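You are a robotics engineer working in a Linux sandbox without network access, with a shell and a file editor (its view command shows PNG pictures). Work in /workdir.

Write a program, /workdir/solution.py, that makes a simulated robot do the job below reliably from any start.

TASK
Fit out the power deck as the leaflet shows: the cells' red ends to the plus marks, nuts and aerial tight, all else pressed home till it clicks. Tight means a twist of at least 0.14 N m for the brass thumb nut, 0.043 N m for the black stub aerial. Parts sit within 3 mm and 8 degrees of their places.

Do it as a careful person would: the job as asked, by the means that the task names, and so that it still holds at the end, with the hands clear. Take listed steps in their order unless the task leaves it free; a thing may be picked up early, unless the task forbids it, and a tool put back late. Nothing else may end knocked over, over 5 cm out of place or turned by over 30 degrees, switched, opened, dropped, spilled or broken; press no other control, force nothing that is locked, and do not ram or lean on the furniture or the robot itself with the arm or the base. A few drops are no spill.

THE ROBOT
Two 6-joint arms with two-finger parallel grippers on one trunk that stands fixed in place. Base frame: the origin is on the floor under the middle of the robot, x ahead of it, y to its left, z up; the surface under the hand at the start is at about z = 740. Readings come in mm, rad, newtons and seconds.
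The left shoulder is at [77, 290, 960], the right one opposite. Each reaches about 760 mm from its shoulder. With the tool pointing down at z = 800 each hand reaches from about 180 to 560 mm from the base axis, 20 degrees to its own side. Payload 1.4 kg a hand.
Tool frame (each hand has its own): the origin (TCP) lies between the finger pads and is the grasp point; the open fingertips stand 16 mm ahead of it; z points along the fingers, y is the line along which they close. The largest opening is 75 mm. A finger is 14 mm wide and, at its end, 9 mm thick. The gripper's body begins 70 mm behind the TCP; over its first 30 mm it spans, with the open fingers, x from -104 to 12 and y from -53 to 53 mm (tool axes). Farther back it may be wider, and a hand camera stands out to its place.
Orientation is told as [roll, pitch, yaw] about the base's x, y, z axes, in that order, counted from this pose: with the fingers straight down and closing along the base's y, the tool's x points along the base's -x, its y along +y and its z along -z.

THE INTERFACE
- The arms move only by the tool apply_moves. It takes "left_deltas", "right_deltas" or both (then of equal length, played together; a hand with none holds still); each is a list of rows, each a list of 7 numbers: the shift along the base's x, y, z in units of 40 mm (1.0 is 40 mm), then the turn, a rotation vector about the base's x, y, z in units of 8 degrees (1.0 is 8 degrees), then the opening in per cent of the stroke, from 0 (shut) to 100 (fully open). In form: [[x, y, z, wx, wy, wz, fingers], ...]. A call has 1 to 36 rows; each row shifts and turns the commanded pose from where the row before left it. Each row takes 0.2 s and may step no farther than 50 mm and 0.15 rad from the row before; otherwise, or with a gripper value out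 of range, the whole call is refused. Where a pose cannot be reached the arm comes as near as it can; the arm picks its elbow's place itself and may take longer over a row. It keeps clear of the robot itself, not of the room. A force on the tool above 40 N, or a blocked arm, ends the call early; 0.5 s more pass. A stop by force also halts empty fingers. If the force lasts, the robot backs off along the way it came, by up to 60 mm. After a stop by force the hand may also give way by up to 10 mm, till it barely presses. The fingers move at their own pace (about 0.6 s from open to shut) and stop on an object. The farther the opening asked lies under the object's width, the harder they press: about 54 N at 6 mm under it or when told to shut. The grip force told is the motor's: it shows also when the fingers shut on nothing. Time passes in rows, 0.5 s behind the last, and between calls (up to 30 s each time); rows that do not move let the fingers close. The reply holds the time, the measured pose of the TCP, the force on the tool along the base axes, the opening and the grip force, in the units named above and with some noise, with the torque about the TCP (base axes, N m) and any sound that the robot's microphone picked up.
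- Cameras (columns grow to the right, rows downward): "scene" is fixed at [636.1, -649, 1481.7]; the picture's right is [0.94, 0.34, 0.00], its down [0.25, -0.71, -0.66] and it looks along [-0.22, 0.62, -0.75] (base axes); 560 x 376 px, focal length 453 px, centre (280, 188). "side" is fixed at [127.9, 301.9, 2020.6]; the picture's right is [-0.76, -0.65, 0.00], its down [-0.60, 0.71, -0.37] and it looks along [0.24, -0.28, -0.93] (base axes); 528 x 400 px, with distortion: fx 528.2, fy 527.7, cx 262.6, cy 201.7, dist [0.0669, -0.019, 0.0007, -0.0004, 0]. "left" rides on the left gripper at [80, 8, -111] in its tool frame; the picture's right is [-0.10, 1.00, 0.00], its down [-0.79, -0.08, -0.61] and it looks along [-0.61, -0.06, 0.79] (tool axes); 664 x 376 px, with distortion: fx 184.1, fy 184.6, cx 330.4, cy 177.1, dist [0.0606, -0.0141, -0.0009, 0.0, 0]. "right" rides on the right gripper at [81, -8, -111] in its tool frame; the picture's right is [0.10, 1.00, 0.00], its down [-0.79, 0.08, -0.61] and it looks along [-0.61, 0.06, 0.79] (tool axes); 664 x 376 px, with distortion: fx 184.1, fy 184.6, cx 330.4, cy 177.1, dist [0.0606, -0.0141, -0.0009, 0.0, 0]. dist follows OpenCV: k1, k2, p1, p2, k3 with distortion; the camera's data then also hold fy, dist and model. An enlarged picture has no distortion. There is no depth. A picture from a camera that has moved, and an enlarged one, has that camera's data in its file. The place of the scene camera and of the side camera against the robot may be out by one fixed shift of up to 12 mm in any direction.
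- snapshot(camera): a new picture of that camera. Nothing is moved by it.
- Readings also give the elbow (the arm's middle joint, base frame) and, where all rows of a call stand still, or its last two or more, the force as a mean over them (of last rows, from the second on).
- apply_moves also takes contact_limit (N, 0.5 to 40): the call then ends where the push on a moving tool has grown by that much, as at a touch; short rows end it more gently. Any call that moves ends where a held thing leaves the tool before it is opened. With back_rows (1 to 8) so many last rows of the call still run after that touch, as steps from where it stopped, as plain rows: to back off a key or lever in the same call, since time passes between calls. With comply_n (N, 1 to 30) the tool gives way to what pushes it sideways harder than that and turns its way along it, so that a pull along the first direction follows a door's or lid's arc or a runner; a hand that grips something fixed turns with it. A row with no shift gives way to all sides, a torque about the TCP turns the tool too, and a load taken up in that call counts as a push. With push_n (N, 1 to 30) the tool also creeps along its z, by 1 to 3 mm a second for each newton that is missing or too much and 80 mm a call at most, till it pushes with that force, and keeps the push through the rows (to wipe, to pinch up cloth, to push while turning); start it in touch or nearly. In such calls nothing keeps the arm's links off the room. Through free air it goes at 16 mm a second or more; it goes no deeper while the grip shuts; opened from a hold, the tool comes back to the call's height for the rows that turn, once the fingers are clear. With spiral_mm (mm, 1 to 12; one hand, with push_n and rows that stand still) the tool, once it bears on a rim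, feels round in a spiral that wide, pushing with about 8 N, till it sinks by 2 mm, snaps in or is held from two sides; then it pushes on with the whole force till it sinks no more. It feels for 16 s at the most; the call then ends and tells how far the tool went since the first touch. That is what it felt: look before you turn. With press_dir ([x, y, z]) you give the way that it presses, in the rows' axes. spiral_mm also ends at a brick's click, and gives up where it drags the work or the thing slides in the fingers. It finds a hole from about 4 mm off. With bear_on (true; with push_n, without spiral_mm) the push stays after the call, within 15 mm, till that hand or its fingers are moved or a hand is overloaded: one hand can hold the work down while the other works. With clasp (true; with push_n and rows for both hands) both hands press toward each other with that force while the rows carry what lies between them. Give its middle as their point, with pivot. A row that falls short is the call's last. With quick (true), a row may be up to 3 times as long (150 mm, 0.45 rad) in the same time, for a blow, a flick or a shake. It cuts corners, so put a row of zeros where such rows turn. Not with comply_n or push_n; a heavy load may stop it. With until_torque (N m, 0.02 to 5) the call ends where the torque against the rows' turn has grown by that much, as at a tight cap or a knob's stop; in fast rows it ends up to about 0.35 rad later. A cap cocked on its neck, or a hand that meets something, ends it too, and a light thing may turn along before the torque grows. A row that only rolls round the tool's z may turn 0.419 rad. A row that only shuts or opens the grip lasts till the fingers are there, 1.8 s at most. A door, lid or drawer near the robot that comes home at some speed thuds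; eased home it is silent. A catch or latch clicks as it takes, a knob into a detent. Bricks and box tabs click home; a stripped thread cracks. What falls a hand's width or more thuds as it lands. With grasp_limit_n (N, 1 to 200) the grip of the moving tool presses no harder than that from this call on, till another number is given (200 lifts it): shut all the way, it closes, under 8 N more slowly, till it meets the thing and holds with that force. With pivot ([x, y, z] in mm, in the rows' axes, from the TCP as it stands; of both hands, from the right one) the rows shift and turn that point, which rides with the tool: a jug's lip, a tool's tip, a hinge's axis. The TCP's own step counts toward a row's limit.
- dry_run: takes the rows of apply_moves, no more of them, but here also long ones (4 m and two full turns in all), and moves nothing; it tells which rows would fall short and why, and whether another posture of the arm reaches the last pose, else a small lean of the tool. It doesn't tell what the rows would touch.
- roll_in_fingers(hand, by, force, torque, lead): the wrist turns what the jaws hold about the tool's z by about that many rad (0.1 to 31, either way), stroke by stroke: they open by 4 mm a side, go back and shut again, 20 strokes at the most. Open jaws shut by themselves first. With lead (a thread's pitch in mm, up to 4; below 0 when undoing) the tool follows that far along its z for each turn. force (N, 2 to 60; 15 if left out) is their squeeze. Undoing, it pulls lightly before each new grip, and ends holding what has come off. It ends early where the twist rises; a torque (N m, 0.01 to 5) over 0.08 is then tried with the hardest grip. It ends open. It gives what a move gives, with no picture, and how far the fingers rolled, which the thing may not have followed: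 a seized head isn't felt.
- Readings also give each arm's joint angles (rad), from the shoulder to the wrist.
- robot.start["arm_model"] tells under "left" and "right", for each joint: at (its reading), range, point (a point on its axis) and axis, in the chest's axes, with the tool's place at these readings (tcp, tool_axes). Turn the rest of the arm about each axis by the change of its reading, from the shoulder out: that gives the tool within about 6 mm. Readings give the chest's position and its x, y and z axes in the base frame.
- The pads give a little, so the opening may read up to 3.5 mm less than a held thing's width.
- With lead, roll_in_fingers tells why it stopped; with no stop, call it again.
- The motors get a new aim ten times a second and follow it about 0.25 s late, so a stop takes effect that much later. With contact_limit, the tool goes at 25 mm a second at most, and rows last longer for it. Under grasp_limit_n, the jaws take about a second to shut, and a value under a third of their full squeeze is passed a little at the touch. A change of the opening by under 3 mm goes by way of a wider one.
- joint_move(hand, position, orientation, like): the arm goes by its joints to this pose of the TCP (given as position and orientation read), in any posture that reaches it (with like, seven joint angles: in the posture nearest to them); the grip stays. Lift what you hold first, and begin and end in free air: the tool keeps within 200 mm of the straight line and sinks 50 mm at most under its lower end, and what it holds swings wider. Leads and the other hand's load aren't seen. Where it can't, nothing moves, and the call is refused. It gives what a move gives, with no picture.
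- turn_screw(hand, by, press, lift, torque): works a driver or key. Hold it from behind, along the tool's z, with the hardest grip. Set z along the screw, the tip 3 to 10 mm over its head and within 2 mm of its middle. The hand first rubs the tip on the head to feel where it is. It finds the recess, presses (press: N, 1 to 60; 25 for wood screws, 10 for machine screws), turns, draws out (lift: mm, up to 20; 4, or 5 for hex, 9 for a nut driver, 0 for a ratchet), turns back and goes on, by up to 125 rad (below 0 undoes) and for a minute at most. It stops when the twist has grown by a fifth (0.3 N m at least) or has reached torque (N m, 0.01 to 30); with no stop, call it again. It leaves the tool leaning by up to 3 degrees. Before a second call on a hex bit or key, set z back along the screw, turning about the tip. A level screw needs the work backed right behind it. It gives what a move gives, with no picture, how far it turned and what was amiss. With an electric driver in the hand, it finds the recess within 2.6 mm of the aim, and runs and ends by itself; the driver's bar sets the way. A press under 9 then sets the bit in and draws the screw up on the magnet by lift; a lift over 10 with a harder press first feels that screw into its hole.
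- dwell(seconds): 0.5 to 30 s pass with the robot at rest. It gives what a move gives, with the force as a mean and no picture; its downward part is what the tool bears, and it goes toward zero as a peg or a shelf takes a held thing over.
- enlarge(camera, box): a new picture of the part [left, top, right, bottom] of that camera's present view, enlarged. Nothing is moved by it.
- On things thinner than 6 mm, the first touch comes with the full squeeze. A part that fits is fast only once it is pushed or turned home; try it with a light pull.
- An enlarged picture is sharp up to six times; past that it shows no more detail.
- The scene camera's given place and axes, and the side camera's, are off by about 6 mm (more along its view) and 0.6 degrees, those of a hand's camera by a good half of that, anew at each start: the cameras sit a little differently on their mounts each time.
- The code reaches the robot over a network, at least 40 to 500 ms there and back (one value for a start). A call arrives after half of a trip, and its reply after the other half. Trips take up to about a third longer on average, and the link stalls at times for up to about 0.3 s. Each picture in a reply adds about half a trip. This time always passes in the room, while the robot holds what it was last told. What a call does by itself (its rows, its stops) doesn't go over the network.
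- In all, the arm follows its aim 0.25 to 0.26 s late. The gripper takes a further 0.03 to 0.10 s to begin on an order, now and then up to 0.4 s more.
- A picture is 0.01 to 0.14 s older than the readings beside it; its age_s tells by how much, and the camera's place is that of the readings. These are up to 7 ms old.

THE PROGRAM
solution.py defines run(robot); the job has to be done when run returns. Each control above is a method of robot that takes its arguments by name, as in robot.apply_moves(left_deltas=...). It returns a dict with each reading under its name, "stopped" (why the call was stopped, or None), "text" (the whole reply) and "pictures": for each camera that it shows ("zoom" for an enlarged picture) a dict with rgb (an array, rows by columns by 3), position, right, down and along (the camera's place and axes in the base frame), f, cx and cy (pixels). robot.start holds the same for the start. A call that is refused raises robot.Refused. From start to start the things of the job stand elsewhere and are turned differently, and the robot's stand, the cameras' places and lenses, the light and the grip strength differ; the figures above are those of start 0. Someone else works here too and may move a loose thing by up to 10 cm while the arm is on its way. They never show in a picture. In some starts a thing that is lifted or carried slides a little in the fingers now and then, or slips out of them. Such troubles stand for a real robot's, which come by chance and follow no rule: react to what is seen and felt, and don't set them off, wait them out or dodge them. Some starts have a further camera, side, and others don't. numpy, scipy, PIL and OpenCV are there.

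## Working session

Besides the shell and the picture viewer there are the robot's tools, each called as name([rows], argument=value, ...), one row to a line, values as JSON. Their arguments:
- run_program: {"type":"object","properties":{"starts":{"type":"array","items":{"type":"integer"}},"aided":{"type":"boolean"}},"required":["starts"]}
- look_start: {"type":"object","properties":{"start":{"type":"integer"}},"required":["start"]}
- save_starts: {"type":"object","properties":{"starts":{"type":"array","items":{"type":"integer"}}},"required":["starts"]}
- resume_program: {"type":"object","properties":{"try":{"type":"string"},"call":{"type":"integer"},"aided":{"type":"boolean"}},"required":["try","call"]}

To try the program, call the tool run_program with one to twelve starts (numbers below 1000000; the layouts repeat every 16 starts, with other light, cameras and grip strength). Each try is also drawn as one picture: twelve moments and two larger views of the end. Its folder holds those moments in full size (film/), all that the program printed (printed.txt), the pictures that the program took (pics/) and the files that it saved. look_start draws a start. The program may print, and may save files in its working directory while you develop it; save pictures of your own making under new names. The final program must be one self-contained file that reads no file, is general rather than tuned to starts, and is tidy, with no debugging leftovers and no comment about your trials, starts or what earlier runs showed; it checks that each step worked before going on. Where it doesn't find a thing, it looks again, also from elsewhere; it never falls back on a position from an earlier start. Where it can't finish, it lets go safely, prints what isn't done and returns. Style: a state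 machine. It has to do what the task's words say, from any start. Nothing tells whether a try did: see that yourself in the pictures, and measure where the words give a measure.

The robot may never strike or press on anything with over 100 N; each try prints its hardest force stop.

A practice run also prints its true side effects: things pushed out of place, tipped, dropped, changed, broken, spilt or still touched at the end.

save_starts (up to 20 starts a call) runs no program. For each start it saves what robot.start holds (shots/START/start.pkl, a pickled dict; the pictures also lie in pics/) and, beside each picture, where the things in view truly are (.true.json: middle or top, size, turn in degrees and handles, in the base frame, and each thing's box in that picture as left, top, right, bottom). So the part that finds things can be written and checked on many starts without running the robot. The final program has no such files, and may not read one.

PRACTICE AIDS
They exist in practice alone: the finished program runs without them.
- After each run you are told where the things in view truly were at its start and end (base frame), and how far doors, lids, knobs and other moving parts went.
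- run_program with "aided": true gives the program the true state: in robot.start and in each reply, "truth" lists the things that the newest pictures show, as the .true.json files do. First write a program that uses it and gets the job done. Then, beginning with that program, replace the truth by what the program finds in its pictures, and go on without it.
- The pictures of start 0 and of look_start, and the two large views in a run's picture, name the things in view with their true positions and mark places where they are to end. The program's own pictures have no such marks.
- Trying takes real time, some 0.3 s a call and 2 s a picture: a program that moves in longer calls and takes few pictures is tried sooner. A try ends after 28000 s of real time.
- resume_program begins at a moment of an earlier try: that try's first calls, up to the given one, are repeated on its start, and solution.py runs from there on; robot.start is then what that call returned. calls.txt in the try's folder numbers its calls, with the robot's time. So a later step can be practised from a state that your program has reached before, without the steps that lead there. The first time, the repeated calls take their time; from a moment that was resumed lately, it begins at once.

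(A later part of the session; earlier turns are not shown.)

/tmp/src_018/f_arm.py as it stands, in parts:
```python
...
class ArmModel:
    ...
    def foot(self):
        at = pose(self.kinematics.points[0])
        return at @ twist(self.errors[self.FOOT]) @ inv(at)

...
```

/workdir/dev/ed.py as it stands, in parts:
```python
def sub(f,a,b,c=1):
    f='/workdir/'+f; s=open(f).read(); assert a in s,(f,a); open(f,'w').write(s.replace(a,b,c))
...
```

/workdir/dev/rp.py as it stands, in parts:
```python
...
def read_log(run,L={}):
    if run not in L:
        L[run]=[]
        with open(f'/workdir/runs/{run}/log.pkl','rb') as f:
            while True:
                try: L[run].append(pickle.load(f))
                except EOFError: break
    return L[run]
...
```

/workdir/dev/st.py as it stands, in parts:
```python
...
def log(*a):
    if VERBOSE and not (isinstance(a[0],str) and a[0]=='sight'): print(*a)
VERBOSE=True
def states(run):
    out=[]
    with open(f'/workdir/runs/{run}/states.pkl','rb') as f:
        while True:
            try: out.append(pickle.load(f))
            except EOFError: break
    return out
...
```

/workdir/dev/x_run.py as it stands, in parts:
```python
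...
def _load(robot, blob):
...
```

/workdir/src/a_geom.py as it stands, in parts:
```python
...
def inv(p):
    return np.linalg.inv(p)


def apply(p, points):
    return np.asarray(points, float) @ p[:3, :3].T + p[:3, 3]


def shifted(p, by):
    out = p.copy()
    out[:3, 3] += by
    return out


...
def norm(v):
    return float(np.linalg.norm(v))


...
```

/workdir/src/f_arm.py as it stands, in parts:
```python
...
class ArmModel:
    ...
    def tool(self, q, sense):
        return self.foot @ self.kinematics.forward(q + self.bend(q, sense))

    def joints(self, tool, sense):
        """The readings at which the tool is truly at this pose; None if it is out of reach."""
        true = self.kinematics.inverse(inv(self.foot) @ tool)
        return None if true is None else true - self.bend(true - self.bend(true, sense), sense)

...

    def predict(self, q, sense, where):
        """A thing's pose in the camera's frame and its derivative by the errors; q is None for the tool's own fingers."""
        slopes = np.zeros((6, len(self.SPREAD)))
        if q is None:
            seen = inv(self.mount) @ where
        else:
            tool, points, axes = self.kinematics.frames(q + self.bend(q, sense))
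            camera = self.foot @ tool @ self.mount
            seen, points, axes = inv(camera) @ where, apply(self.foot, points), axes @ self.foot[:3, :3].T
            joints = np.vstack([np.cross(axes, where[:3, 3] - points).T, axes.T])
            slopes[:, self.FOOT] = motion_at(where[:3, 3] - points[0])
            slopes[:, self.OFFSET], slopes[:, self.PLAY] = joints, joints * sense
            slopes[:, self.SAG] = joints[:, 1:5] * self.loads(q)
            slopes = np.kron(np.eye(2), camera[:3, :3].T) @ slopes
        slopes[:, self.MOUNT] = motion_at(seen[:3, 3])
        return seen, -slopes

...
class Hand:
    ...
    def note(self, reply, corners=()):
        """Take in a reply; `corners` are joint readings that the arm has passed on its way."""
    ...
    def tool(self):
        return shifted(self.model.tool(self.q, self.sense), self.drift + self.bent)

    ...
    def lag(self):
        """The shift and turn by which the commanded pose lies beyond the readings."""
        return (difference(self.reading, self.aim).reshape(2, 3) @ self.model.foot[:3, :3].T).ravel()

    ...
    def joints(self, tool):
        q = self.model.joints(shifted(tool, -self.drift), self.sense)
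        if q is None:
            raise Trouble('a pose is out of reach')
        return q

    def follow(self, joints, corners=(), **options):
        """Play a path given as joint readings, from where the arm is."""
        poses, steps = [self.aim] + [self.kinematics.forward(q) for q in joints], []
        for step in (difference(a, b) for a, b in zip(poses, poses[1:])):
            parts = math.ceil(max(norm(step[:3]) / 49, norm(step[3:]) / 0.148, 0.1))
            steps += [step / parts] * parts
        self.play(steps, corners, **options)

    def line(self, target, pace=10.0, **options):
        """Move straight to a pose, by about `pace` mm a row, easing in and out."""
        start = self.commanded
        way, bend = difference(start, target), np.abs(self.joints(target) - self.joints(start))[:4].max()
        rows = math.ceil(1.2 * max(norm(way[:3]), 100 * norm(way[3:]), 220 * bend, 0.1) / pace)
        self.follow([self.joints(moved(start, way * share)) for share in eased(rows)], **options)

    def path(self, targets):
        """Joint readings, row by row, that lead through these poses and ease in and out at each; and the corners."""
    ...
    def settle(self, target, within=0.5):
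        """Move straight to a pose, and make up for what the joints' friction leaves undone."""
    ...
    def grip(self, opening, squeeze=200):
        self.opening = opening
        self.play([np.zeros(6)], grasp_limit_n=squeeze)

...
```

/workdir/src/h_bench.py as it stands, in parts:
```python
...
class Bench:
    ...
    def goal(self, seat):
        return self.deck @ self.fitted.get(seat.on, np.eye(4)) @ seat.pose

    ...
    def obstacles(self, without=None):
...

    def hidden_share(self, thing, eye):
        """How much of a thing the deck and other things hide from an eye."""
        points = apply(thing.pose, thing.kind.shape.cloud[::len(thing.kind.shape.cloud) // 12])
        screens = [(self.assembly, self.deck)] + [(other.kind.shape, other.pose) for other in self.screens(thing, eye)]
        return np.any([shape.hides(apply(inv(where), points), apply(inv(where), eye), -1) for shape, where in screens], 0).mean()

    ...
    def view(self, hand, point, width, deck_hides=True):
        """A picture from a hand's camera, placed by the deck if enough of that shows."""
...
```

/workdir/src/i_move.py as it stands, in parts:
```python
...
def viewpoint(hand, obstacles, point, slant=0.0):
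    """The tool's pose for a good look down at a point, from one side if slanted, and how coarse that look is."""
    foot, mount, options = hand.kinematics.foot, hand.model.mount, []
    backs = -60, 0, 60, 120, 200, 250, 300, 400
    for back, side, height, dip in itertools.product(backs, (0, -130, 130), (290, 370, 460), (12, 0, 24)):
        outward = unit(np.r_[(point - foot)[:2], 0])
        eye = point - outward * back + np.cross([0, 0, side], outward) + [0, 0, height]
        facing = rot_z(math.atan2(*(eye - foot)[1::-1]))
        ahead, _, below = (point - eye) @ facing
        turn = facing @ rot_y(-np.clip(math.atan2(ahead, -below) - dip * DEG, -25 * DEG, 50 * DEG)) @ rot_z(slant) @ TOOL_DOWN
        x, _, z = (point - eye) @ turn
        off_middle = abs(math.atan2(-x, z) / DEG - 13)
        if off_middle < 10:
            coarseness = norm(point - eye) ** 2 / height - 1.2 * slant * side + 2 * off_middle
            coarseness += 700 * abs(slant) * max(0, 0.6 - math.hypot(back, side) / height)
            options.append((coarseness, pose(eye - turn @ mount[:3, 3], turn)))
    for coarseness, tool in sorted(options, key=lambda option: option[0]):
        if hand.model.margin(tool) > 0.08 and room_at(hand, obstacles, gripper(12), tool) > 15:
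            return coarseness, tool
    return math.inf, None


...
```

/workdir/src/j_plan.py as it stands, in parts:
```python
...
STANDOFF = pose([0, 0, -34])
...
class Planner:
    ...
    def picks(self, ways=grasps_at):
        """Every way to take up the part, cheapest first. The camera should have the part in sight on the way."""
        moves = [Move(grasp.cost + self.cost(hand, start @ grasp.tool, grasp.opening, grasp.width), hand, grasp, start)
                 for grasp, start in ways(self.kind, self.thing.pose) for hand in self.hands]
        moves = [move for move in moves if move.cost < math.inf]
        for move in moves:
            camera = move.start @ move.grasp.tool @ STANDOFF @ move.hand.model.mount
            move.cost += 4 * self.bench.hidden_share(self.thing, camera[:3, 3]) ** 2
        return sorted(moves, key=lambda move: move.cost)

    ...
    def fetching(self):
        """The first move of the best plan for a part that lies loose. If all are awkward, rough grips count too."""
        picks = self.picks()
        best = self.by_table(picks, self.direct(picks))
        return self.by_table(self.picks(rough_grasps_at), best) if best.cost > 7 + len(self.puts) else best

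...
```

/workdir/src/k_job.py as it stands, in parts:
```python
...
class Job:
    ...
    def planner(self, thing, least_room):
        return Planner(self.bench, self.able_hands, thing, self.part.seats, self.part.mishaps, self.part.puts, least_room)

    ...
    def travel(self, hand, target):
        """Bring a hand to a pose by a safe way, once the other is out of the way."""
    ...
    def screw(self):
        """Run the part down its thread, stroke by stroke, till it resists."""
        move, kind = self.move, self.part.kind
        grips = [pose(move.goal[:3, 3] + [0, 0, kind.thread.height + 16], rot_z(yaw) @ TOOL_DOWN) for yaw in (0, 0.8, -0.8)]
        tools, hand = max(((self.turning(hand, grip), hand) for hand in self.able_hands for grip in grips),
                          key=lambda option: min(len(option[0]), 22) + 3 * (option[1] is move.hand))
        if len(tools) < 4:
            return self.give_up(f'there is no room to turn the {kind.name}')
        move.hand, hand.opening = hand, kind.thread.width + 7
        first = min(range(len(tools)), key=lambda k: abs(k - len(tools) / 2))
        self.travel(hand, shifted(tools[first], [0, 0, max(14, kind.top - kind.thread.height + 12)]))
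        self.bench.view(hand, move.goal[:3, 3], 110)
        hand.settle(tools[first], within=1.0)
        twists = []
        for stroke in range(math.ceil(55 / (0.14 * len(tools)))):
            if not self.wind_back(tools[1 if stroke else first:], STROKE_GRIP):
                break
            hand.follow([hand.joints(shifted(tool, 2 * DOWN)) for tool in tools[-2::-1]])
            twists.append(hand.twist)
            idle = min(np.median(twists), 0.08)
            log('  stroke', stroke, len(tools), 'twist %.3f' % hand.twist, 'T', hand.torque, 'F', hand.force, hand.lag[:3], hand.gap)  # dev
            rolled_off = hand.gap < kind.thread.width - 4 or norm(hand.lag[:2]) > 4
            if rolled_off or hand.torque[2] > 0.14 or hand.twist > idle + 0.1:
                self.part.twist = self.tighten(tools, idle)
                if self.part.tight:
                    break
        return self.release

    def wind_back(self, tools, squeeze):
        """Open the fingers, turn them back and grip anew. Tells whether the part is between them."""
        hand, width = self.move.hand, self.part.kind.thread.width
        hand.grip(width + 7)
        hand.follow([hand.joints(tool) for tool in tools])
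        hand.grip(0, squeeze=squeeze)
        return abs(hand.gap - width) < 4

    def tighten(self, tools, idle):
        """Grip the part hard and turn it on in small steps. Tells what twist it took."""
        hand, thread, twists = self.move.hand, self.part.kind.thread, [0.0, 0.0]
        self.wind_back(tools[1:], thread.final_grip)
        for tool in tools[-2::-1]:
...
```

```bash
cd /workdir; export OPENBLAS_NUM_THREADS=1; cat > /tmp/t.py <<'EOF'
exec(open('/workdir/dev/rp.py').read().split("if __name__")[0]); VERBOSE=False
for run in sorted(os.path.basename(r) for r in glob.glob('/workdir/runs/025_*')):
    S=states(run); L=read_log(run)
    for i,s in enumerate(S):
        if s[1]!='screw': continue
        job=_load(None,s[3])[0]; kind=job.part.kind; out=[]; zs=[]
        for n in range(s[0]+1,S[i+1][0]+1):
            _,name,kw,r,dt=L[n]
            if name!='apply_moves': continue
            h=[h for h in job.hands if h.side+'_deltas' in kw][0]; h.note(r); rows=kw[h.side+'_deltas']
            nxt=L[n+1][2] if n+1<len(L) else {}
            if len(rows)>3 and rows[-1][6]>5 and nxt.get('grasp_limit_n'):
                d=h.tool[:3,3]-job.move.goal[:3,3]; out.append(norm(d[:2])); zs.append(d[2]-kind.thread.height-16)
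        print(run,kind.name,len(out),'xy',np.round(out,1),'z %.1f..%.1f'%(min(zs,default=0),max(zs,default=0)))
    read_log.__defaults__[0].clear()
EOF
python3 /tmp/t.py
```

```text
025_start389 thumb nut 10 xy [1.7 2.8 2.6 1.6 2.7 2.8 3.6 2.2 3.8 2.6] z -2.3..-1.1
025_start389 thumb nut 10 xy [2.7 2.4 3.  1.9 3.  1.9 2.5 2.  3.7 2.1] z -2.0..-0.4
025_start389 aerial 9 xy [0.8 0.9 1.  1.1 0.6 0.3 1.  1.2 0.6] z -0.5..1.5
025_start410 thumb nut 10 xy [0.2 1.7 1.2 1.  1.9 1.4 1.5 1.2 1.2 2.2] z -0.9..0.8
025_start410 thumb nut 10 xy [1.3 1.  2.  1.4 1.5 1.8 2.3 0.5 1.8 2.3] z -0.4..0.9
025_start410 aerial 7 xy [0.4 1.3 0.4 0.8 0.6 1.  0.9] z -1.2..0.5
025_start412 thumb nut 10 xy [0.6 1.4 1.1 1.2 1.  1.5 2.2 0.5 1.8 0.8] z -1.6..0.7
025_start412 thumb nut 15 xy [0.5 0.6 1.7 0.8 1.6 0.4 0.9 1.3 1.4 1.2 0.6 0.4 0.8 1.8 0.7] z -1.7..0.4
025_start412 aerial 6 xy [2.2 1.7 1.5 1.6 1.7 1.7] z -0.4..0.8
025_start430 thumb nut 10 xy [1.  2.1 2.8 2.3 1.7 1.8 2.9 2.4 2.3 3.1] z -1.5..0.1
025_start430 thumb nut 10 xy [0.9 2.8 1.5 2.6 1.6 1.2 1.1 1.9 2.6 1.5] z -1.5..-0.0
025_start430 aerial 7 xy [0.6 1.9 1.3 1.4 2.3 2.5 2.4] z -1.7..1.2
025_start447 thumb nut 11 xy [2.3 1.6 3.3 3.4 1.9 3.4 3.1 2.7 2.1 3.5 3. ] z 0.1..2.1
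025_start447 thumb nut 10 xy [0.9 1.3 1.3 1.8 1.8 1.2 1.5 1.6 1.3 2.1] z -0.5..1.7
025_start459 thumb nut 9 xy [0.8 0.7 1.5 1.2 1.8 1.8 2.1 2.3 8.9] z -2.1..-0.8
025_start459 thumb nut 1 xy [10.5] z -3.3..-3.3
025_start459 thumb nut 3 xy [1.2 1.3 1.3] z -2.1..-0.5
025_start459 thumb nut 11 xy [0.8 1.1 1.1 2.1 1.3 1.5 1.8 1.4 1.9 2.  2.2] z 0.7..2.2
025_start459 aerial 7 xy [1.5 0.6 1.7 1.8 2.4 1.8 1.9] z -0.8..1.0
025_start471 thumb nut 10 xy [0.9 1.5 1.9 1.4 1.6 2.1 1.9 0.9 1.8 2.5] z -1.2..0.5
025_start471 thumb nut 11 xy [1.1 1.8 1.4 2.9 1.9 2.1 1.7 2.1 3.4 1.  1.8] z -4.0..-1.8
025_start471 aerial 6 xy [0.8 0.5 0.2 0.3 0.3 0.8] z -1.3..-0.5
025_start484 thumb nut 10 xy [0.6 0.9 1.  1.4 1.2 0.7 1.6 2.5 2.2 0.6] z -0.7..1.0
025_start484 thumb nut 11 xy [0.7 2.4 1.5 1.6 1.9 0.8 1.1 1.1 1.2 2.  1.7] z -0.1..0.8
025_start484 aerial 6 xy [1.3 1.4 1.6 1.2 1.  0.8] z -2.2..0.1
025_start492 thumb nut 10 xy [1.4 2.  1.8 1.4 2.4 1.8 2.1 2.1 0.9 1.9] z -2.8..-1.3
025_start492 thumb nut 10 xy [1.6 2.7 1.8 2.1 2.8 2.1 2.1 1.8 2.4 2. ] z -2.1..-0.7
025_start492 aerial 7 xy [1.3 1.4 1.6 2.1 2.1 1.5 1.4] z -2.6..1.1
025_start499 thumb nut 10 xy [3.  1.7 3.6 2.9 3.  2.6 2.1 2.2 2.  1.4] z -1.6..-0.1
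025_start499 thumb nut 10 xy [1.4 0.9 2.2 3.3 1.6 1.5 1.7 1.1 2.3 0.5] z -1.3..0.8
025_start499 aerial 7 xy [0.5 0.7 1.4 2.6 1.2 1.8 3.1] z -0.5..1.3
025_start503 thumb nut 10 xy [0.8 1.8 1.8 1.5 1.  1.5 2.2 1.6 1.9 2.3] z -0.7..0.9
025_start503 thumb nut 11 xy [0.7 0.9 0.7 1.6 1.3 1.9 2.2 1.4 1.8 2.1 2.8] z -2.0..-0.7
025_start503 aerial 7 xy [0.3 0.9 1.3 1.4 0.9 1.3 1.2] z -1.1..1.0
025_start506 thumb nut 10 xy [1.3 2.1 1.2 1.3 2.3 2.7 2.1 2.3 1.8 1.1] z -1.4..3.3
025_start506 thumb nut 10 xy [1.3 1.9 0.5 1.1 0.5 0.7 1.  0.3 1.2 1.4] z -1.5..-0.6
025_start506 aerial 7 xy [0.3 0.8 1.5 1.1 1.  1.7 1.5] z -0.7..1.6
```

```bash
cd /workdir; export OPENBLAS_NUM_THREADS=1; cat > /tmp/e2.py <<'EOF'
exec(open('/workdir/dev/ed.py').read())
sub('src/k_job.py', """        self.travel(hand, shifted(tools[first], [0, 0, max(14, kind.top - kind.thread.height + 12)]))
        self.bench.view(hand, move.goal[:3, 3], 110)
        hand.settle(tools[first], within=1.0)
        twists = []
""", """        self.straddle(tools[first])
        twists = []
""")
sub('src/k_job.py', """    def wind_back(self, tools, squeeze):
""", """    def straddle(self, tool):
        \"\"\"Bring the open fingers down round the part from above.\"\"\"
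        hand, kind = self.move.hand, self.part.kind
        self.travel(hand, shifted(tool, [0, 0, max(14, kind.top - kind.thread.height + 12)]))
        self.bench.view(hand, self.move.goal[:3, 3], 110)
        hand.settle(tool, within=1.0)

    def wind_back(self, tools, squeeze):
""")
sub('src/k_job.py', """        hand.follow([hand.joints(tool) for tool in tools])
        hand.grip(0, squeeze=squeeze)
""", """        hand.follow([hand.joints(tool) for tool in tools])
        if norm((hand.tool - tools[-1])[:2, 3]) > 5.5:
            # A finger has caught on something beside the part.
            log('  caught', hand.lag[:3])  # dev
            hand.line(shifted(hand.tool, [0, 0, 12]))
            self.straddle(tools[-1])
        hand.grip(0, squeeze=squeeze)
""")
sub('src/f_arm.py', """    def predict(self, q, sense, where):
""", """    def beam_hides(self, points, eye):
        \"\"\"Which of some points on the bench the beam under the arms hides from an eye.\"\"\"
        points, eye = apply(inv(self.foot), points), apply(inv(self.foot), eye)
        level_with_top = np.clip((eye[2] - 880) / (eye[2] - points[..., 2]), 0, 1)
        return eye[0] + (points[..., 0] - eye[0]) * level_with_top < self.kinematics.foot[0] + 86

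    def predict(self, q, sense, where):
""")
sub('src/h_bench.py', """    def hidden_share(self, thing, eye):
        \"\"\"How much of a thing the deck and other things hide from an eye.\"\"\"
""", """    def hidden_share(self, thing, eye):
        \"\"\"How much of a thing the deck and other things hide from an eye.\"\"\"
""")
sub('src/j_plan.py', """        for move in moves:
            camera = move.start @ move.grasp.tool @ STANDOFF @ move.hand.model.mount
            move.cost += 4 * self.bench.hidden_share(self.thing, camera[:3, 3]) ** 2
""", """        corners = apply(self.thing.pose, self.kind.shape.corners)
        for move in moves:
            eye = (move.start @ move.grasp.tool @ STANDOFF @ move.hand.model.mount)[:3, 3]
            move.cost += 4 * self.bench.hidden_share(self.thing, eye) ** 2 + 8 * move.hand.model.beam_hides(corners, eye).mean()
""")
sub('src/i_move.py', "        if off_middle < 10:\n", "        if off_middle < 10 and not hand.model.beam_hides(point - outward * 20, eye):\n")
EOF
python3 /tmp/e2.py; cat > /tmp/t.py <<'EOF'
exec(open('/workdir/dev/rp.py').read().split("if __name__")[0]); VERBOSE=False
run='025_start506'; S=states(run); D=open(f'/workdir/runs/{run}/dbg.txt').read().split('\n')
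for s in S:
    if s[1]=='approach' and 190<s[0]<330:
        job=_load(None,s[3])[0]; m=job.move; h=m.hand
        eye=(m.start@m.grasp.tool@STANDOFF@h.model.mount)[:3,3]
        nxt=[l for l in D if ' close ' in l and int(l.split()[0])>s[0]][0]
        new=job.planner(job.thing,0.3).fetching(); e2=(new.start@new.grasp.tool@STANDOFF@new.hand.model.mount)[:3,3]
        print(s[0],h.side,'eye',apply(inv(h.model.foot),eye).round(),'hidden %.2f'%h.model.beam_hides(apply(m.start,job.part.kind.shape.corners),eye).mean(),nxt[:22],'| new',new.hand.side,'%.1f'%new.cost,apply(inv(new.hand.model.foot),e2).round())
        for slant in (0,.6,-.6):
            print('     ',slant,[(round(c),apply(inv(hh.model.foot),(t@hh.model.mount)[:3,3]).round()) if t is not None else None for hh in job.hands for c,t in [viewpoint(hh,job.bench.obstacles(),job.thing.middle,slant)]]) if s[0]<200 else 0
EOF
python3 /tmp/t.py; grep -n "observe" runs/025_start506/dbg.txt | sed -n 14,50p | cut -c1-150
```

```text
195 right eye [113. -32. 910.] hidden 1.00 198 close 0.0 0.08 [15 | new right 4.0 [151.  -6. 925.]
      0 [(304, array([ 176.,   17., 1041.])), (292, array([ 201.,  -43., 1043.]))]
      0.6 [(474, array([ 176.,   17., 1041.])), (504, array([ 244., -215., 1042.]))]
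      -0.6 [(501, array([ 275.,  121., 1040.])), (474, array([ 168.,  -93., 1043.]))]
201 right eye [123. -21. 914.] hidden 1.00 204 close 0.06 0.4 [20 | new left 3.9 [141.  -9. 921.]
207 left eye [119. -26. 912.] hidden 1.00 210 close 0.05 0.39 [1 | new left 4.0 [135. -27. 921.]
311 right eye [114. -33. 911.] hidden 1.00 314 close 0.01 0.16 [  | new left 4.9 [198.  -8. 932.]
317 left eye [117. -40. 914.] hidden 1.00 320 close 0.08 0.54 [1 | new left 4.8 [189. -21. 933.]
323 left eye [109.   3. 905.] hidden 1.00 326 close 0.0 0.0 [ 0. | new right 5.3 [200. -43. 935.]
329 right eye [121. -36. 913.] hidden 1.00 332 close 0.04 0.36 [  | new right 5.2 [198. -50. 934.]
164:207 observe right [  30.25 -119.98    0.09] [('thumb nut', 0.93)]
174:213 observe left [  30.39 -119.45    0.08] [('thumb nut', 0.51)]
177:215 observe left [ 30. -85.  -9.] [('thumb nut', 0.55)]
180:217 observe left [  31.3  -119.82    0.67] [('thumb nut', 0.47)]
183:219 observe left [ 15. -15.  -9.] [('thumb nut', 0.2)]
186:221 observe left [  31.19 -121.32    0.88] [('thumb nut', 0.48)]
189:223 observe left [  5. -15.  -9.] [('thumb nut', 0.16)]
192:225 observe left [  31.31 -120.95    0.75] [('thumb nut', 0.47)]
195:227 observe left [-150. -100.   -9.] [('cell', 1.0), ('receiver', 0.87)]
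199:230 observe right [235.  -5.  -9.] [('red fuse', 0.98), ('relay', 0.94), ('driver', 0.75)]
202:232 observe right [ 300. -110.   -9.] [('red fuse', 0.97), ('charger', 0.97)]
205:234 observe right [175. 165.  -9.] [('cell', 0.99), ('clamp', 0.98), ('aerial', 0.91), ('blue fuse', 0.86), ('arming link', 0.84), ('driver', 0.82
209:237 observe left [-180.  165.   -9.] []
212:239 observe left [-325.  -90.   -9.] []
215:241 observe left [-325.   80.   -9.] []
218:243 observe left [  5. 315.  -9.] [('clamp', 0.99), ('aerial', 0.88)]
222:246 observe right [405. 160.  -9.] [('blue fuse', 0.91), ('arming link', 0.79)]
225:248 observe right [445.  25.  -9.] [('relay', 0.98)]
229:251 observe left [-210.  365.   -9.] []
232:253 observe left [-375.  260.   -9.] []
236:256 observe right [245. 385.  -9.] []
240:259 observe left [-490.   50.   -9.] []
244:261 observe left [  31.47 -119.14    0.77] [('thumb nut', 0.22)]
247:263 observe left [ 30. -85.  -9.] [('thumb nut', 0.5)]
250:265 observe left [  31.48 -119.98    0.7 ] [('thumb nut', 0.46)]
253:267 observe left [ 20. -10.  -9.] [('red fuse', 0.98)]
256:269 observe left [ 10. -15.  -9.] []
259:271 observe left [ 10. -15.  -9.] []
262:273 observe left [-150. -105.   -9.] [('cell', 0.99), ('receiver', 0.97)]
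266:276 observe right [200. 105.  -9.] [('cell', 0.98), ('driver', 0.91), ('driver', 0.9), ('blue fuse', 0.85)]
269:278 observe right [320. -65.  -9.] [('charger', 0.94), ('red fuse', 0.89), ('relay', 0.39), ('relay', 0.37), ('relay', 0.3)]
272:280 observe right [ 10. 200.  -9.] []
276:283 observe left [-230.  120.   -9.] []
280:286 observe right [345.  95.  -9.] [('relay', 0.9), ('blue fuse', 0.79)]
284:289 observe left [-395.  -60.   -9.] []
287:291 observe left [-215.  305.   -9.] []
291:294 observe right [ 415. -125.   -9.] [('charger', 1.0)]
```

```bash
cd /workdir; sed -n 1,255p src/e_kit.py
```

```text
# ---------------------------------------------------------------------------
# The kit. Each part's frame has its origin under its middle and lies parallel
# to the deck's once the part is seated. The deck's origin is on its plate,
# with x toward the arming socket and y toward the board's side.
# ---------------------------------------------------------------------------

DECK_Z = TABLE_Z + 9


def deck_solids():
    faint = dict(rounding=0.4, trust=0.45)
    solids = [box(0, 0, 220, 100, -5, 0, CREAM, 0.4), box(0, 0, 256, 110, -9, -5, SLATE, **faint)]
    for s in (1, -1):
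        solids += [box(0, s * 52.8, 24, 5.2, -5, 3.2, SLATE, **faint), box(s * 112.8, 0, 5.2, 16, -5, 3.2, SLATE, **faint),
                   spot(s * 122, 0, 7, -4.3, STEEL, 0.3), patch(-23, s * 17, 9, 9, 0.05, RED),
                   box(-88, s * 39.7, 15.4, 15.4, 0, 23.3, CREAM, **faint), box(-66, s * 17, 56, 10, 0, 4.3, CREAM, **faint),
                   cylinder(-88, s * 39.7, 3.8, 21.3, 29.1, BRASS, 1.2, sides=12, crease=0)]
        for t in (1, -1):
            solids += [box(t * 103.8, s * 52.8, 14.5, 5.2, -5, 3.2, SLATE, **faint),
                       box(t * 112.8, s * 45.8, 5.2, 19.2, -5, 3.2, SLATE, **faint),
                       box(-66 + t * 35.05, s * 17, 3.3, 18, 0, 19.8, CREAM, **faint)]
            solids += [box(-66 + t * 24, s * 17 + u * 10.9, 5.8, 2.9, 0, 16, CREAM, **faint) for u in (1, -1)]
    solids += [cylinder(x, y, 8, 0, 8, CREAM, sides=16, **faint) for x, y in ((-6, 41), (46, 41), (98, 41), (46, 0))]
    for x in (-6, 98):
        solids += [cylinder(x, 0, 10, 0, 8, CREAM, sides=16, **faint), cylinder(x, 0, 4.8, 8, 16.5, STEEL, sides=12, **faint)]
    solids += [cylinder(x, -33, 3.8, -1, 5.7, BRASS, 1.0, sides=12, crease=0) for x in (20, 40)]
    return solids + socket(74, -33, 19.35, 12.35, 0, 7, YELLOW, 2.3, 1.0)


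def board_solids():
    solids = [box(0, 0, 119.9, 57.9, 0, 1.7, GREEN), cylinder(52, 18, 7.7, 1.7, 10.5, SLATE, 0.4, sides=16)]
    solids += [spot(x, -19, 6, 1.7, SLATE) for x in (-52, 52)]
    for x, y, width, depth in ((-44, 14, 15.7, 21.7), (-14, 14, 15.7, 21.7), (26, 14, 27.3, 17.3), (22, -17, 17.3, 15.3)):
        solids += socket(x, y, width, depth, 1.7, 8.75, BLACK, 2.3, 1.15)
    for x, colour in ((-26, RED), (-4, BLUE)):
        solids += socket(x, -16, 7.8, 20.8, 1.7, 8.7, colour, 2.8, 1.5)
    return solids


def nut_solids():
    return [cylinder(0, 0, 22.2, 9.3, 17.7, BRASS, 0.4, sides=32), cylinder(0, 0, 10.8, 0, 9.8, BRASS, 0.4),
            spot(0, 0, 5.8, 17.7, BLACK, 0.7)]


def cell_solids():
    lying = pose([0, 0, 9], rot_y(90 * DEG))
    return [s.placed(lying) for s in (cylinder(0, 0, 18, -32.4, 30.6, TEAL, 0.4, sides=32),
                                      cylinder(0, 0, 18.1, 19.4, 30.5, RED, sides=32, crease=1),
                                      cylinder(0, 0, 6, 29.6, 32.4, STEEL, sides=12, trust=0.3))]


def clamp_solids():
    return [box(0, 0, 16, 94, 0, 10.6, ORANGE, 0.7)]


def charger_solids():
    return [box(0, 0, 22, 12, 0, 7.4, BLACK), box(0, 0, 31.8, 21.9, 7.4, 8.8, GREEN),
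            box(9.45, 0, 14.7, 13.9, 8.8, 16.1, STEEL, 0.6), box(-8, 0, 10, 10, 8.8, 15.5, SLATE, 1.5)]


def driver_solids():
    return [box(0, 0, 10, 16, 0, 7.4, BLACK), box(0, 0, 16, 21.9, 7.4, 8.8, PURPLE),
            box(0, 0, 13.9, 13.9, 8.8, 9.6, STEEL, trust=0.4),
            *[box(i * 3.2, 0, 1.1, 13.9, 9.3, 19.9, STEEL, trust=0.6) for i in range(-2, 3)]]


def relay_solids():
    return [box(0, 0, 12, 10, 0, 7.5, BLACK), box(0, 0, 17.8, 15.8, 7.2, 25, BLACK, 0.9)]


def fuse_solids(colour):
    return [box(0, 0, 5.4, 18.9, 7.5, 19.9, colour, 0.6), *[box(0, y, 0.8, 5, 0, 7.8, STEEL) for y in (-4.75, 4.75)]]


def receiver_solids():
    return [box(0, 0, 35.65, 21.8, 0, 14.95, GREY, 1.6), cylinder(8.9, 0, 5.75, 14, 19.9, BRASS, 0.7, sides=16),
            patch(-7.9, 0, 15.85, 13.85, 15, WHITE)]


def link_solids():
    around, rings = np.arange(8) * math.pi / 4, []
    for a, z in [(0, 20.2), *[(a, 27.1) for a in np.linspace(0, math.pi, 7)], (math.pi, 20.2)]:
        radius = 4.6 + 1.8 * np.cos(around)
        rings.append(np.c_[radius * math.cos(a), 1.8 * np.sin(around), z + radius * math.sin(a)])
    return [box(0, 0, 14.15, 7.1, 0, 7.6, YELLOW), box(0, 0, 19.1, 12, 7.3, 21, YELLOW, 1.0),
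            *[Solid(a, b, RED, smooth=True, trust=0.4, crease=0) for a, b in zip(rings, rings[1:])]]


def aerial_solids():
    return [cylinder(0, 0, 14.4, 0, 8.5, BRASS, 0.3, crease=0.6), cylinder(0, 0, 13.8, 8.5, 22.8, BLACK, crease=0),
            cylinder(0, 0, 13.8, 22.8, 31.3, BLACK, top=5.3, crease=0),
            cylinder(0, 0, 5.6, 30.3, 62.6, BLACK, 0.6, top=4.65, sides=12, crease=0)]


def stand_solids():
    return [box(0, 0, 124, 63.5, 0, 8, GREY), *[patch(x, 0, 2, 15, 8, BLACK) for x in (20, 48)],
            *[box(x, y, 6, 3, 8, 12, GREY, trust=0.4) for x in (-50, -6) for y in (-27.8, -8.1, 8.1, 27.8)]]


def rest_solids():
    return [box(x, 0, 8, 64, 0, 10, WOOD) for x in (-36, 36)] + [box(0, 0, 64, 12, 0, 10, WOOD)]


def finger_solids(gap, sections, rounding=0.0):
    """Both fingers in the tool's frame, from sections (z, front x, back x, inner y, outer y)."""
    solids = []
    for s in (1, -1):
        rings = [[(x, s * (gap / 2 + y), z) for x, y in ((back, inner), (front, inner), (front, outer), (back, outer))]
                 for z, front, back, inner, outer in sections]
        solids += [Solid(a, b, SLATE, rounding, crease=0) for a, b in zip(rings, rings[1:])]
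    return solids


def fingertips(gap):
    """The ends of the fingers, exactly as they show."""
    shape = Shape(finger_solids(gap, [(15.1, 6.1, -4.45, 0.8, 2.27), (-4, 6.15, -22.3, 1.0, 5.63)], 0.85), 0.35)
    shape.trust *= shape.points[:, 2] > -2.5
    return shape


@functools.lru_cache(None)
def hand_in_view(gap):
    """What of the gripper is in its own camera's way."""
    sections = (16, 7, -5.3, 0, 3.1), (-13, 7.2, -31, 0.2, 8), (-48, 8.3, -61.2, 2, 21), (-64, 9, -102, 2, 23)
    return Shape(finger_solids(gap, sections) + [box(-46, 0, 116, 110, -105, -64, SLATE), box(-44, 0, 70, 80, -210, -100, SLATE)], 50)


@functools.lru_cache(None)
def gripper(gap):
    """The room taken by the fingers, the gripper's body, the wrist and the camera on its rod."""
    steps = (16, 4.5, 7, -7, 9), (4.5, -13, 7.5, -31, 9.5), (-13, -30, 8.5, -46, 15), (-30, -48, 10, -62, 22), (-48, -62, 12, -104, 26)
    fingers = [box((front + back) / 2, s * (gap + thick) / 2, front - back, thick, start, end, SLATE)
               for end, start, front, back, thick in steps for s in (1, -1)]
    camera = box(0, 0, 28, 46, -28, 1, SLATE).placed(pose([80, 0, -111], rot_y(-37.5 * DEG)))
    return Shape(fingers + [box(-46, 0, 122, 114, -105, -62, SLATE), box(-44, 0, 76, 86, -210, -100, SLATE),
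                            box(35, 0, 100, 34, -150, -124, SLATE), camera], 50)


class Kind:
    """A kind of thing: its shape, how it lies about, where the fingers can pinch it and how it goes in.

    `fold` is how often a turn about z brings it back to itself (0: always). A pinch is the axis along which the
    fingers close, and the middle and size of the box that they close on. Above `floor` a seated part is free to grip.
    It meets its guides `entry` mm above its seat and is surely in them below `caught`. It is pressed home at `button`.
    """

    def __init__(self, name, solids, fold, pinches=(), floor=0.0, entry=7.0, caught=None, button=None, thread=None,
                 lying=None, raised=0.0):
        self.name, self.shape, self.fold, self.thread = name, Shape(solids, 0.8), fold, thread
        self.floor, self.entry, self.caught = floor, entry, caught or entry - 2.7
        self.pinches = [(axis, np.array(middle, float), np.array(size, float)) for axis, middle, size in pinches]
        low, high = self.shape.corners.min(0), self.shape.corners.max(0)
        self.middle, self.radius, self.top = (low + high) / 2, norm(high - low) / 2, high[2]
        self.button = button or (0, 0, self.top)
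        self.bounds = box(*self.middle[:2], *(high - low)[:2], low[2], high[2], GREY)
        self.symmetries = [pose(turn=rot_z(k * 2 * math.pi / (fold or 24))) for k in range(fold or 24)]
        self.usual = self.posture(np.eye(3) if lying is None else lying, raised)
        self.at_rest = self.posture(np.eye(3)) if raised else self.usual

    @property
    def clicks(self):
        return self is not BOARD and not self.thread

    def lowest(self, where):
        return min(apply(where, solid.rings)[..., 2].min() - solid.rounding for solid in self.shape.solids)

    def posture(self, turn, raised=0.0):
        rest = pose(-turn @ self.middle, turn)
        rest[2, 3] += raised - self.lowest(rest)
        fold = self.fold if abs(turn[2, 2]) > 0.99 else 1
        count = math.ceil(max(24, 1.25 * self.radius) / fold) if fold else 1
        return Posture(self.shape, rest, np.arange(count) * 2 * math.pi / count / (fold or 1))

    def turns_left(self, posture):
        """How many quarter turns lie between a posture and the proper one."""
        nearest = max(self.at_rest.rest[2, :3] @ symmetry[:3, :3] @ posture.rest[2, :3] for symmetry in self.symmetries)
        return math.acos(np.clip(nearest, -1, 1)) / (math.pi / 2)

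    def centre_of_mass(self):
        points = [solid.rings.reshape(-1, 3) for solid in self.shape.solids]
        return np.average([p.mean(0) for p in points], axis=0, weights=[spatial.ConvexHull(p).volume for p in points])

    def postures(self):
        """The ways in which the part can come to rest on the table, the proper one first."""
        faces = spatial.ConvexHull(self.shape.corners - self.centre_of_mass).equations
        faces = faces[np.argsort(-faces[:, 3])]
        stable = ((faces[:, :3] * -faces[:, 3:]) @ faces[:, :3].T + faces[:, 3] < 1e-3).all(1) & (faces[:, 3] > 2.2 * faces[0, 3])
        found = [self.at_rest]
        for up in -faces[stable & (self is not CELL), :3]:
            up = up if self.fold else np.array([norm(up[:2]), 0, up[2]])
            up = up if len(self.shape.solids) > 1 else np.abs(up)
            if all(other.rest[2, :3] @ turn[:3, :3] @ up < math.cos(12 * DEG) for other in found for turn in self.symmetries):
                found.append(self.posture(rot_y(-math.acos(np.clip(up[2], -1, 1))) @ rot_z(-math.atan2(up[1], up[0]))))
        return found


class Thread:
    """How a part is screwed down: the width that the fingers close on, the height of their tips above its seat, their
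    squeeze in newtons as the threads meet and for the last turn, and the twist in N m that is asked for."""

    def __init__(self, width, height, starting_grip, final_grip, tight):
        self.width, self.height, self.starting_grip, self.final_grip, self.tight = width, height, starting_grip, final_grip, tight


class Seat:
    """Where a part belongs: on the deck itself, or on the part in another seat. `beside` is a free spot as high."""

    def __init__(self, kind, place, on=None, beside=(0, 0, 0)):
        self.kind, self.pose, self.on, self.beside = kind, pose(place), on, beside


X, Y = 0, 1
DECK = Kind('deck', deck_solids(), 1)
STAND = Kind('stand', stand_solids(), 1)
STAND_BASE = Shape(stand_solids()[:1])
REST = Kind('board rest', rest_solids(), 2)
BOARD = Kind('board', board_solids(), 1, [(Y, (22, -1, 5.2), (17, 47.3, 7)), (X, (-29, 14, 5.2), (45.7, 21, 7))], 1.7, 8.5, 2.5,
             button=(-4, -16, 8.7), raised=10)
NUT = Kind('thumb nut', nut_solids(), 0, [(Y, (0, 0, 13.5), (5, 22.2, 8.4))], 10.3, 6.8, 6.1,
           thread=Thread(22.2, 11.8, 12, 200, 0.14))
CELL = Kind('cell', cell_solids(), 1, [(Y, (0, 0, 9), (16, 18, 9))], 2, 15.5)
CLAMP = Kind('clamp', clamp_solids(), 2, [(X, (0, 0, 5.3), (16, 16, 10))], 0.5, 5.8)
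CHARGER = Kind('charger', charger_solids(), 1, [(Y, (7, 0, 12.4), (10, 13.9, 7)), (X, (1.9, 0, 12.2), (29.8, 9, 6.4))], 8.8)
DRIVER = Kind('driver', driver_solids(), 2, [(axis, (0, 0, 14.6), (13.9, 13.9, 10.5)) for axis in (X, Y)], 10.5)
RELAY = Kind('relay', relay_solids(), 2, [(axis, (0, 0, 16), (17.8, 15.8, 17)) for axis in (X, Y)], 8)
FUSES = RED_FUSE, BLUE_FUSE = [
    Kind(name, fuse_solids(colour), 2, [(Y, (0, 0, 13.7), (5.4, 18.9, 12.4))], 4, lying=rot_y(90 * DEG))
    for name, colour in (('red fuse', RED), ('blue fuse', BLUE))]
RECEIVER = Kind('receiver', receiver_solids(), 1, [(Y, (0, 0, 8.5), (16, 21.8, 11)), (X, (0, 0, 8.5), (35.7, 16, 11))], 3, 5.7,
                button=(-11, 0, 15))
LINK = Kind('arming link', link_solids(), 2, [(axis, (0, 0, 14), (19.1, 12, 12)) for axis in (Y, X)], 7.5)
AERIAL = Kind('aerial', aerial_solids(), 0, [(Y, (0, 0, 17), (4, 13.8, 11))], 10.5, 5, 3.8,
              thread=Thread(13.8, 14.5, 8, 38, 0.043))

# The leaflet, step by step
BOARD_SEAT, RECEIVER_SEAT = Seat(BOARD, (46, 19, 8)), Seat(RECEIVER, (30, -33, 0))
LEAFLET = [[BOARD_SEAT],
           [Seat(NUT, (-6, 0, 9.7), beside=(12.5, 0, 0)), Seat(NUT, (98, 0, 9.7), beside=(-12.5, 0, 0))],
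           [Seat(CELL, (-66, 17, 4.3)), Seat(CELL, (-66, -17, 4.3))],
           [Seat(CLAMP, (-88, 0, 23.3))],
           [Seat(CHARGER, (26, 14, 1.7), BOARD_SEAT), *[Seat(DRIVER, (x, 14, 1.7), BOARD_SEAT) for x in (-44, -14)]],
           [Seat(BLUE_FUSE, (-4, -16, 1.7), BOARD_SEAT), Seat(RED_FUSE, (-26, -16, 1.7), BOARD_SEAT),
            Seat(RELAY, (22, -17, 1.7), BOARD_SEAT)],
           [RECEIVER_SEAT],
           [Seat(LINK, (74, -33, 0)), Seat(AERIAL, (9, 0, 15.1), RECEIVER_SEAT, beside=(-17, 0, 0))]]
SEATS = [seat for step in LEAFLET for seat in step]
KINDS = list(dict.fromkeys(seat.kind for seat in SEATS))

# Upright faces of the jig that a fuse's blades can be pushed against: x points out of each
WALLS = [pose(place, rot_z(facing * DEG)) for z in (-3, -1.2) for s in (1, -1) for place, facing in (
    *[((x, s * 55.4, z), s * 90) for x in (-106, 0, 106)], *[((s * 115.4, y, z), 90 - s * 90) for y in (-45.8, 45.8)])]
```

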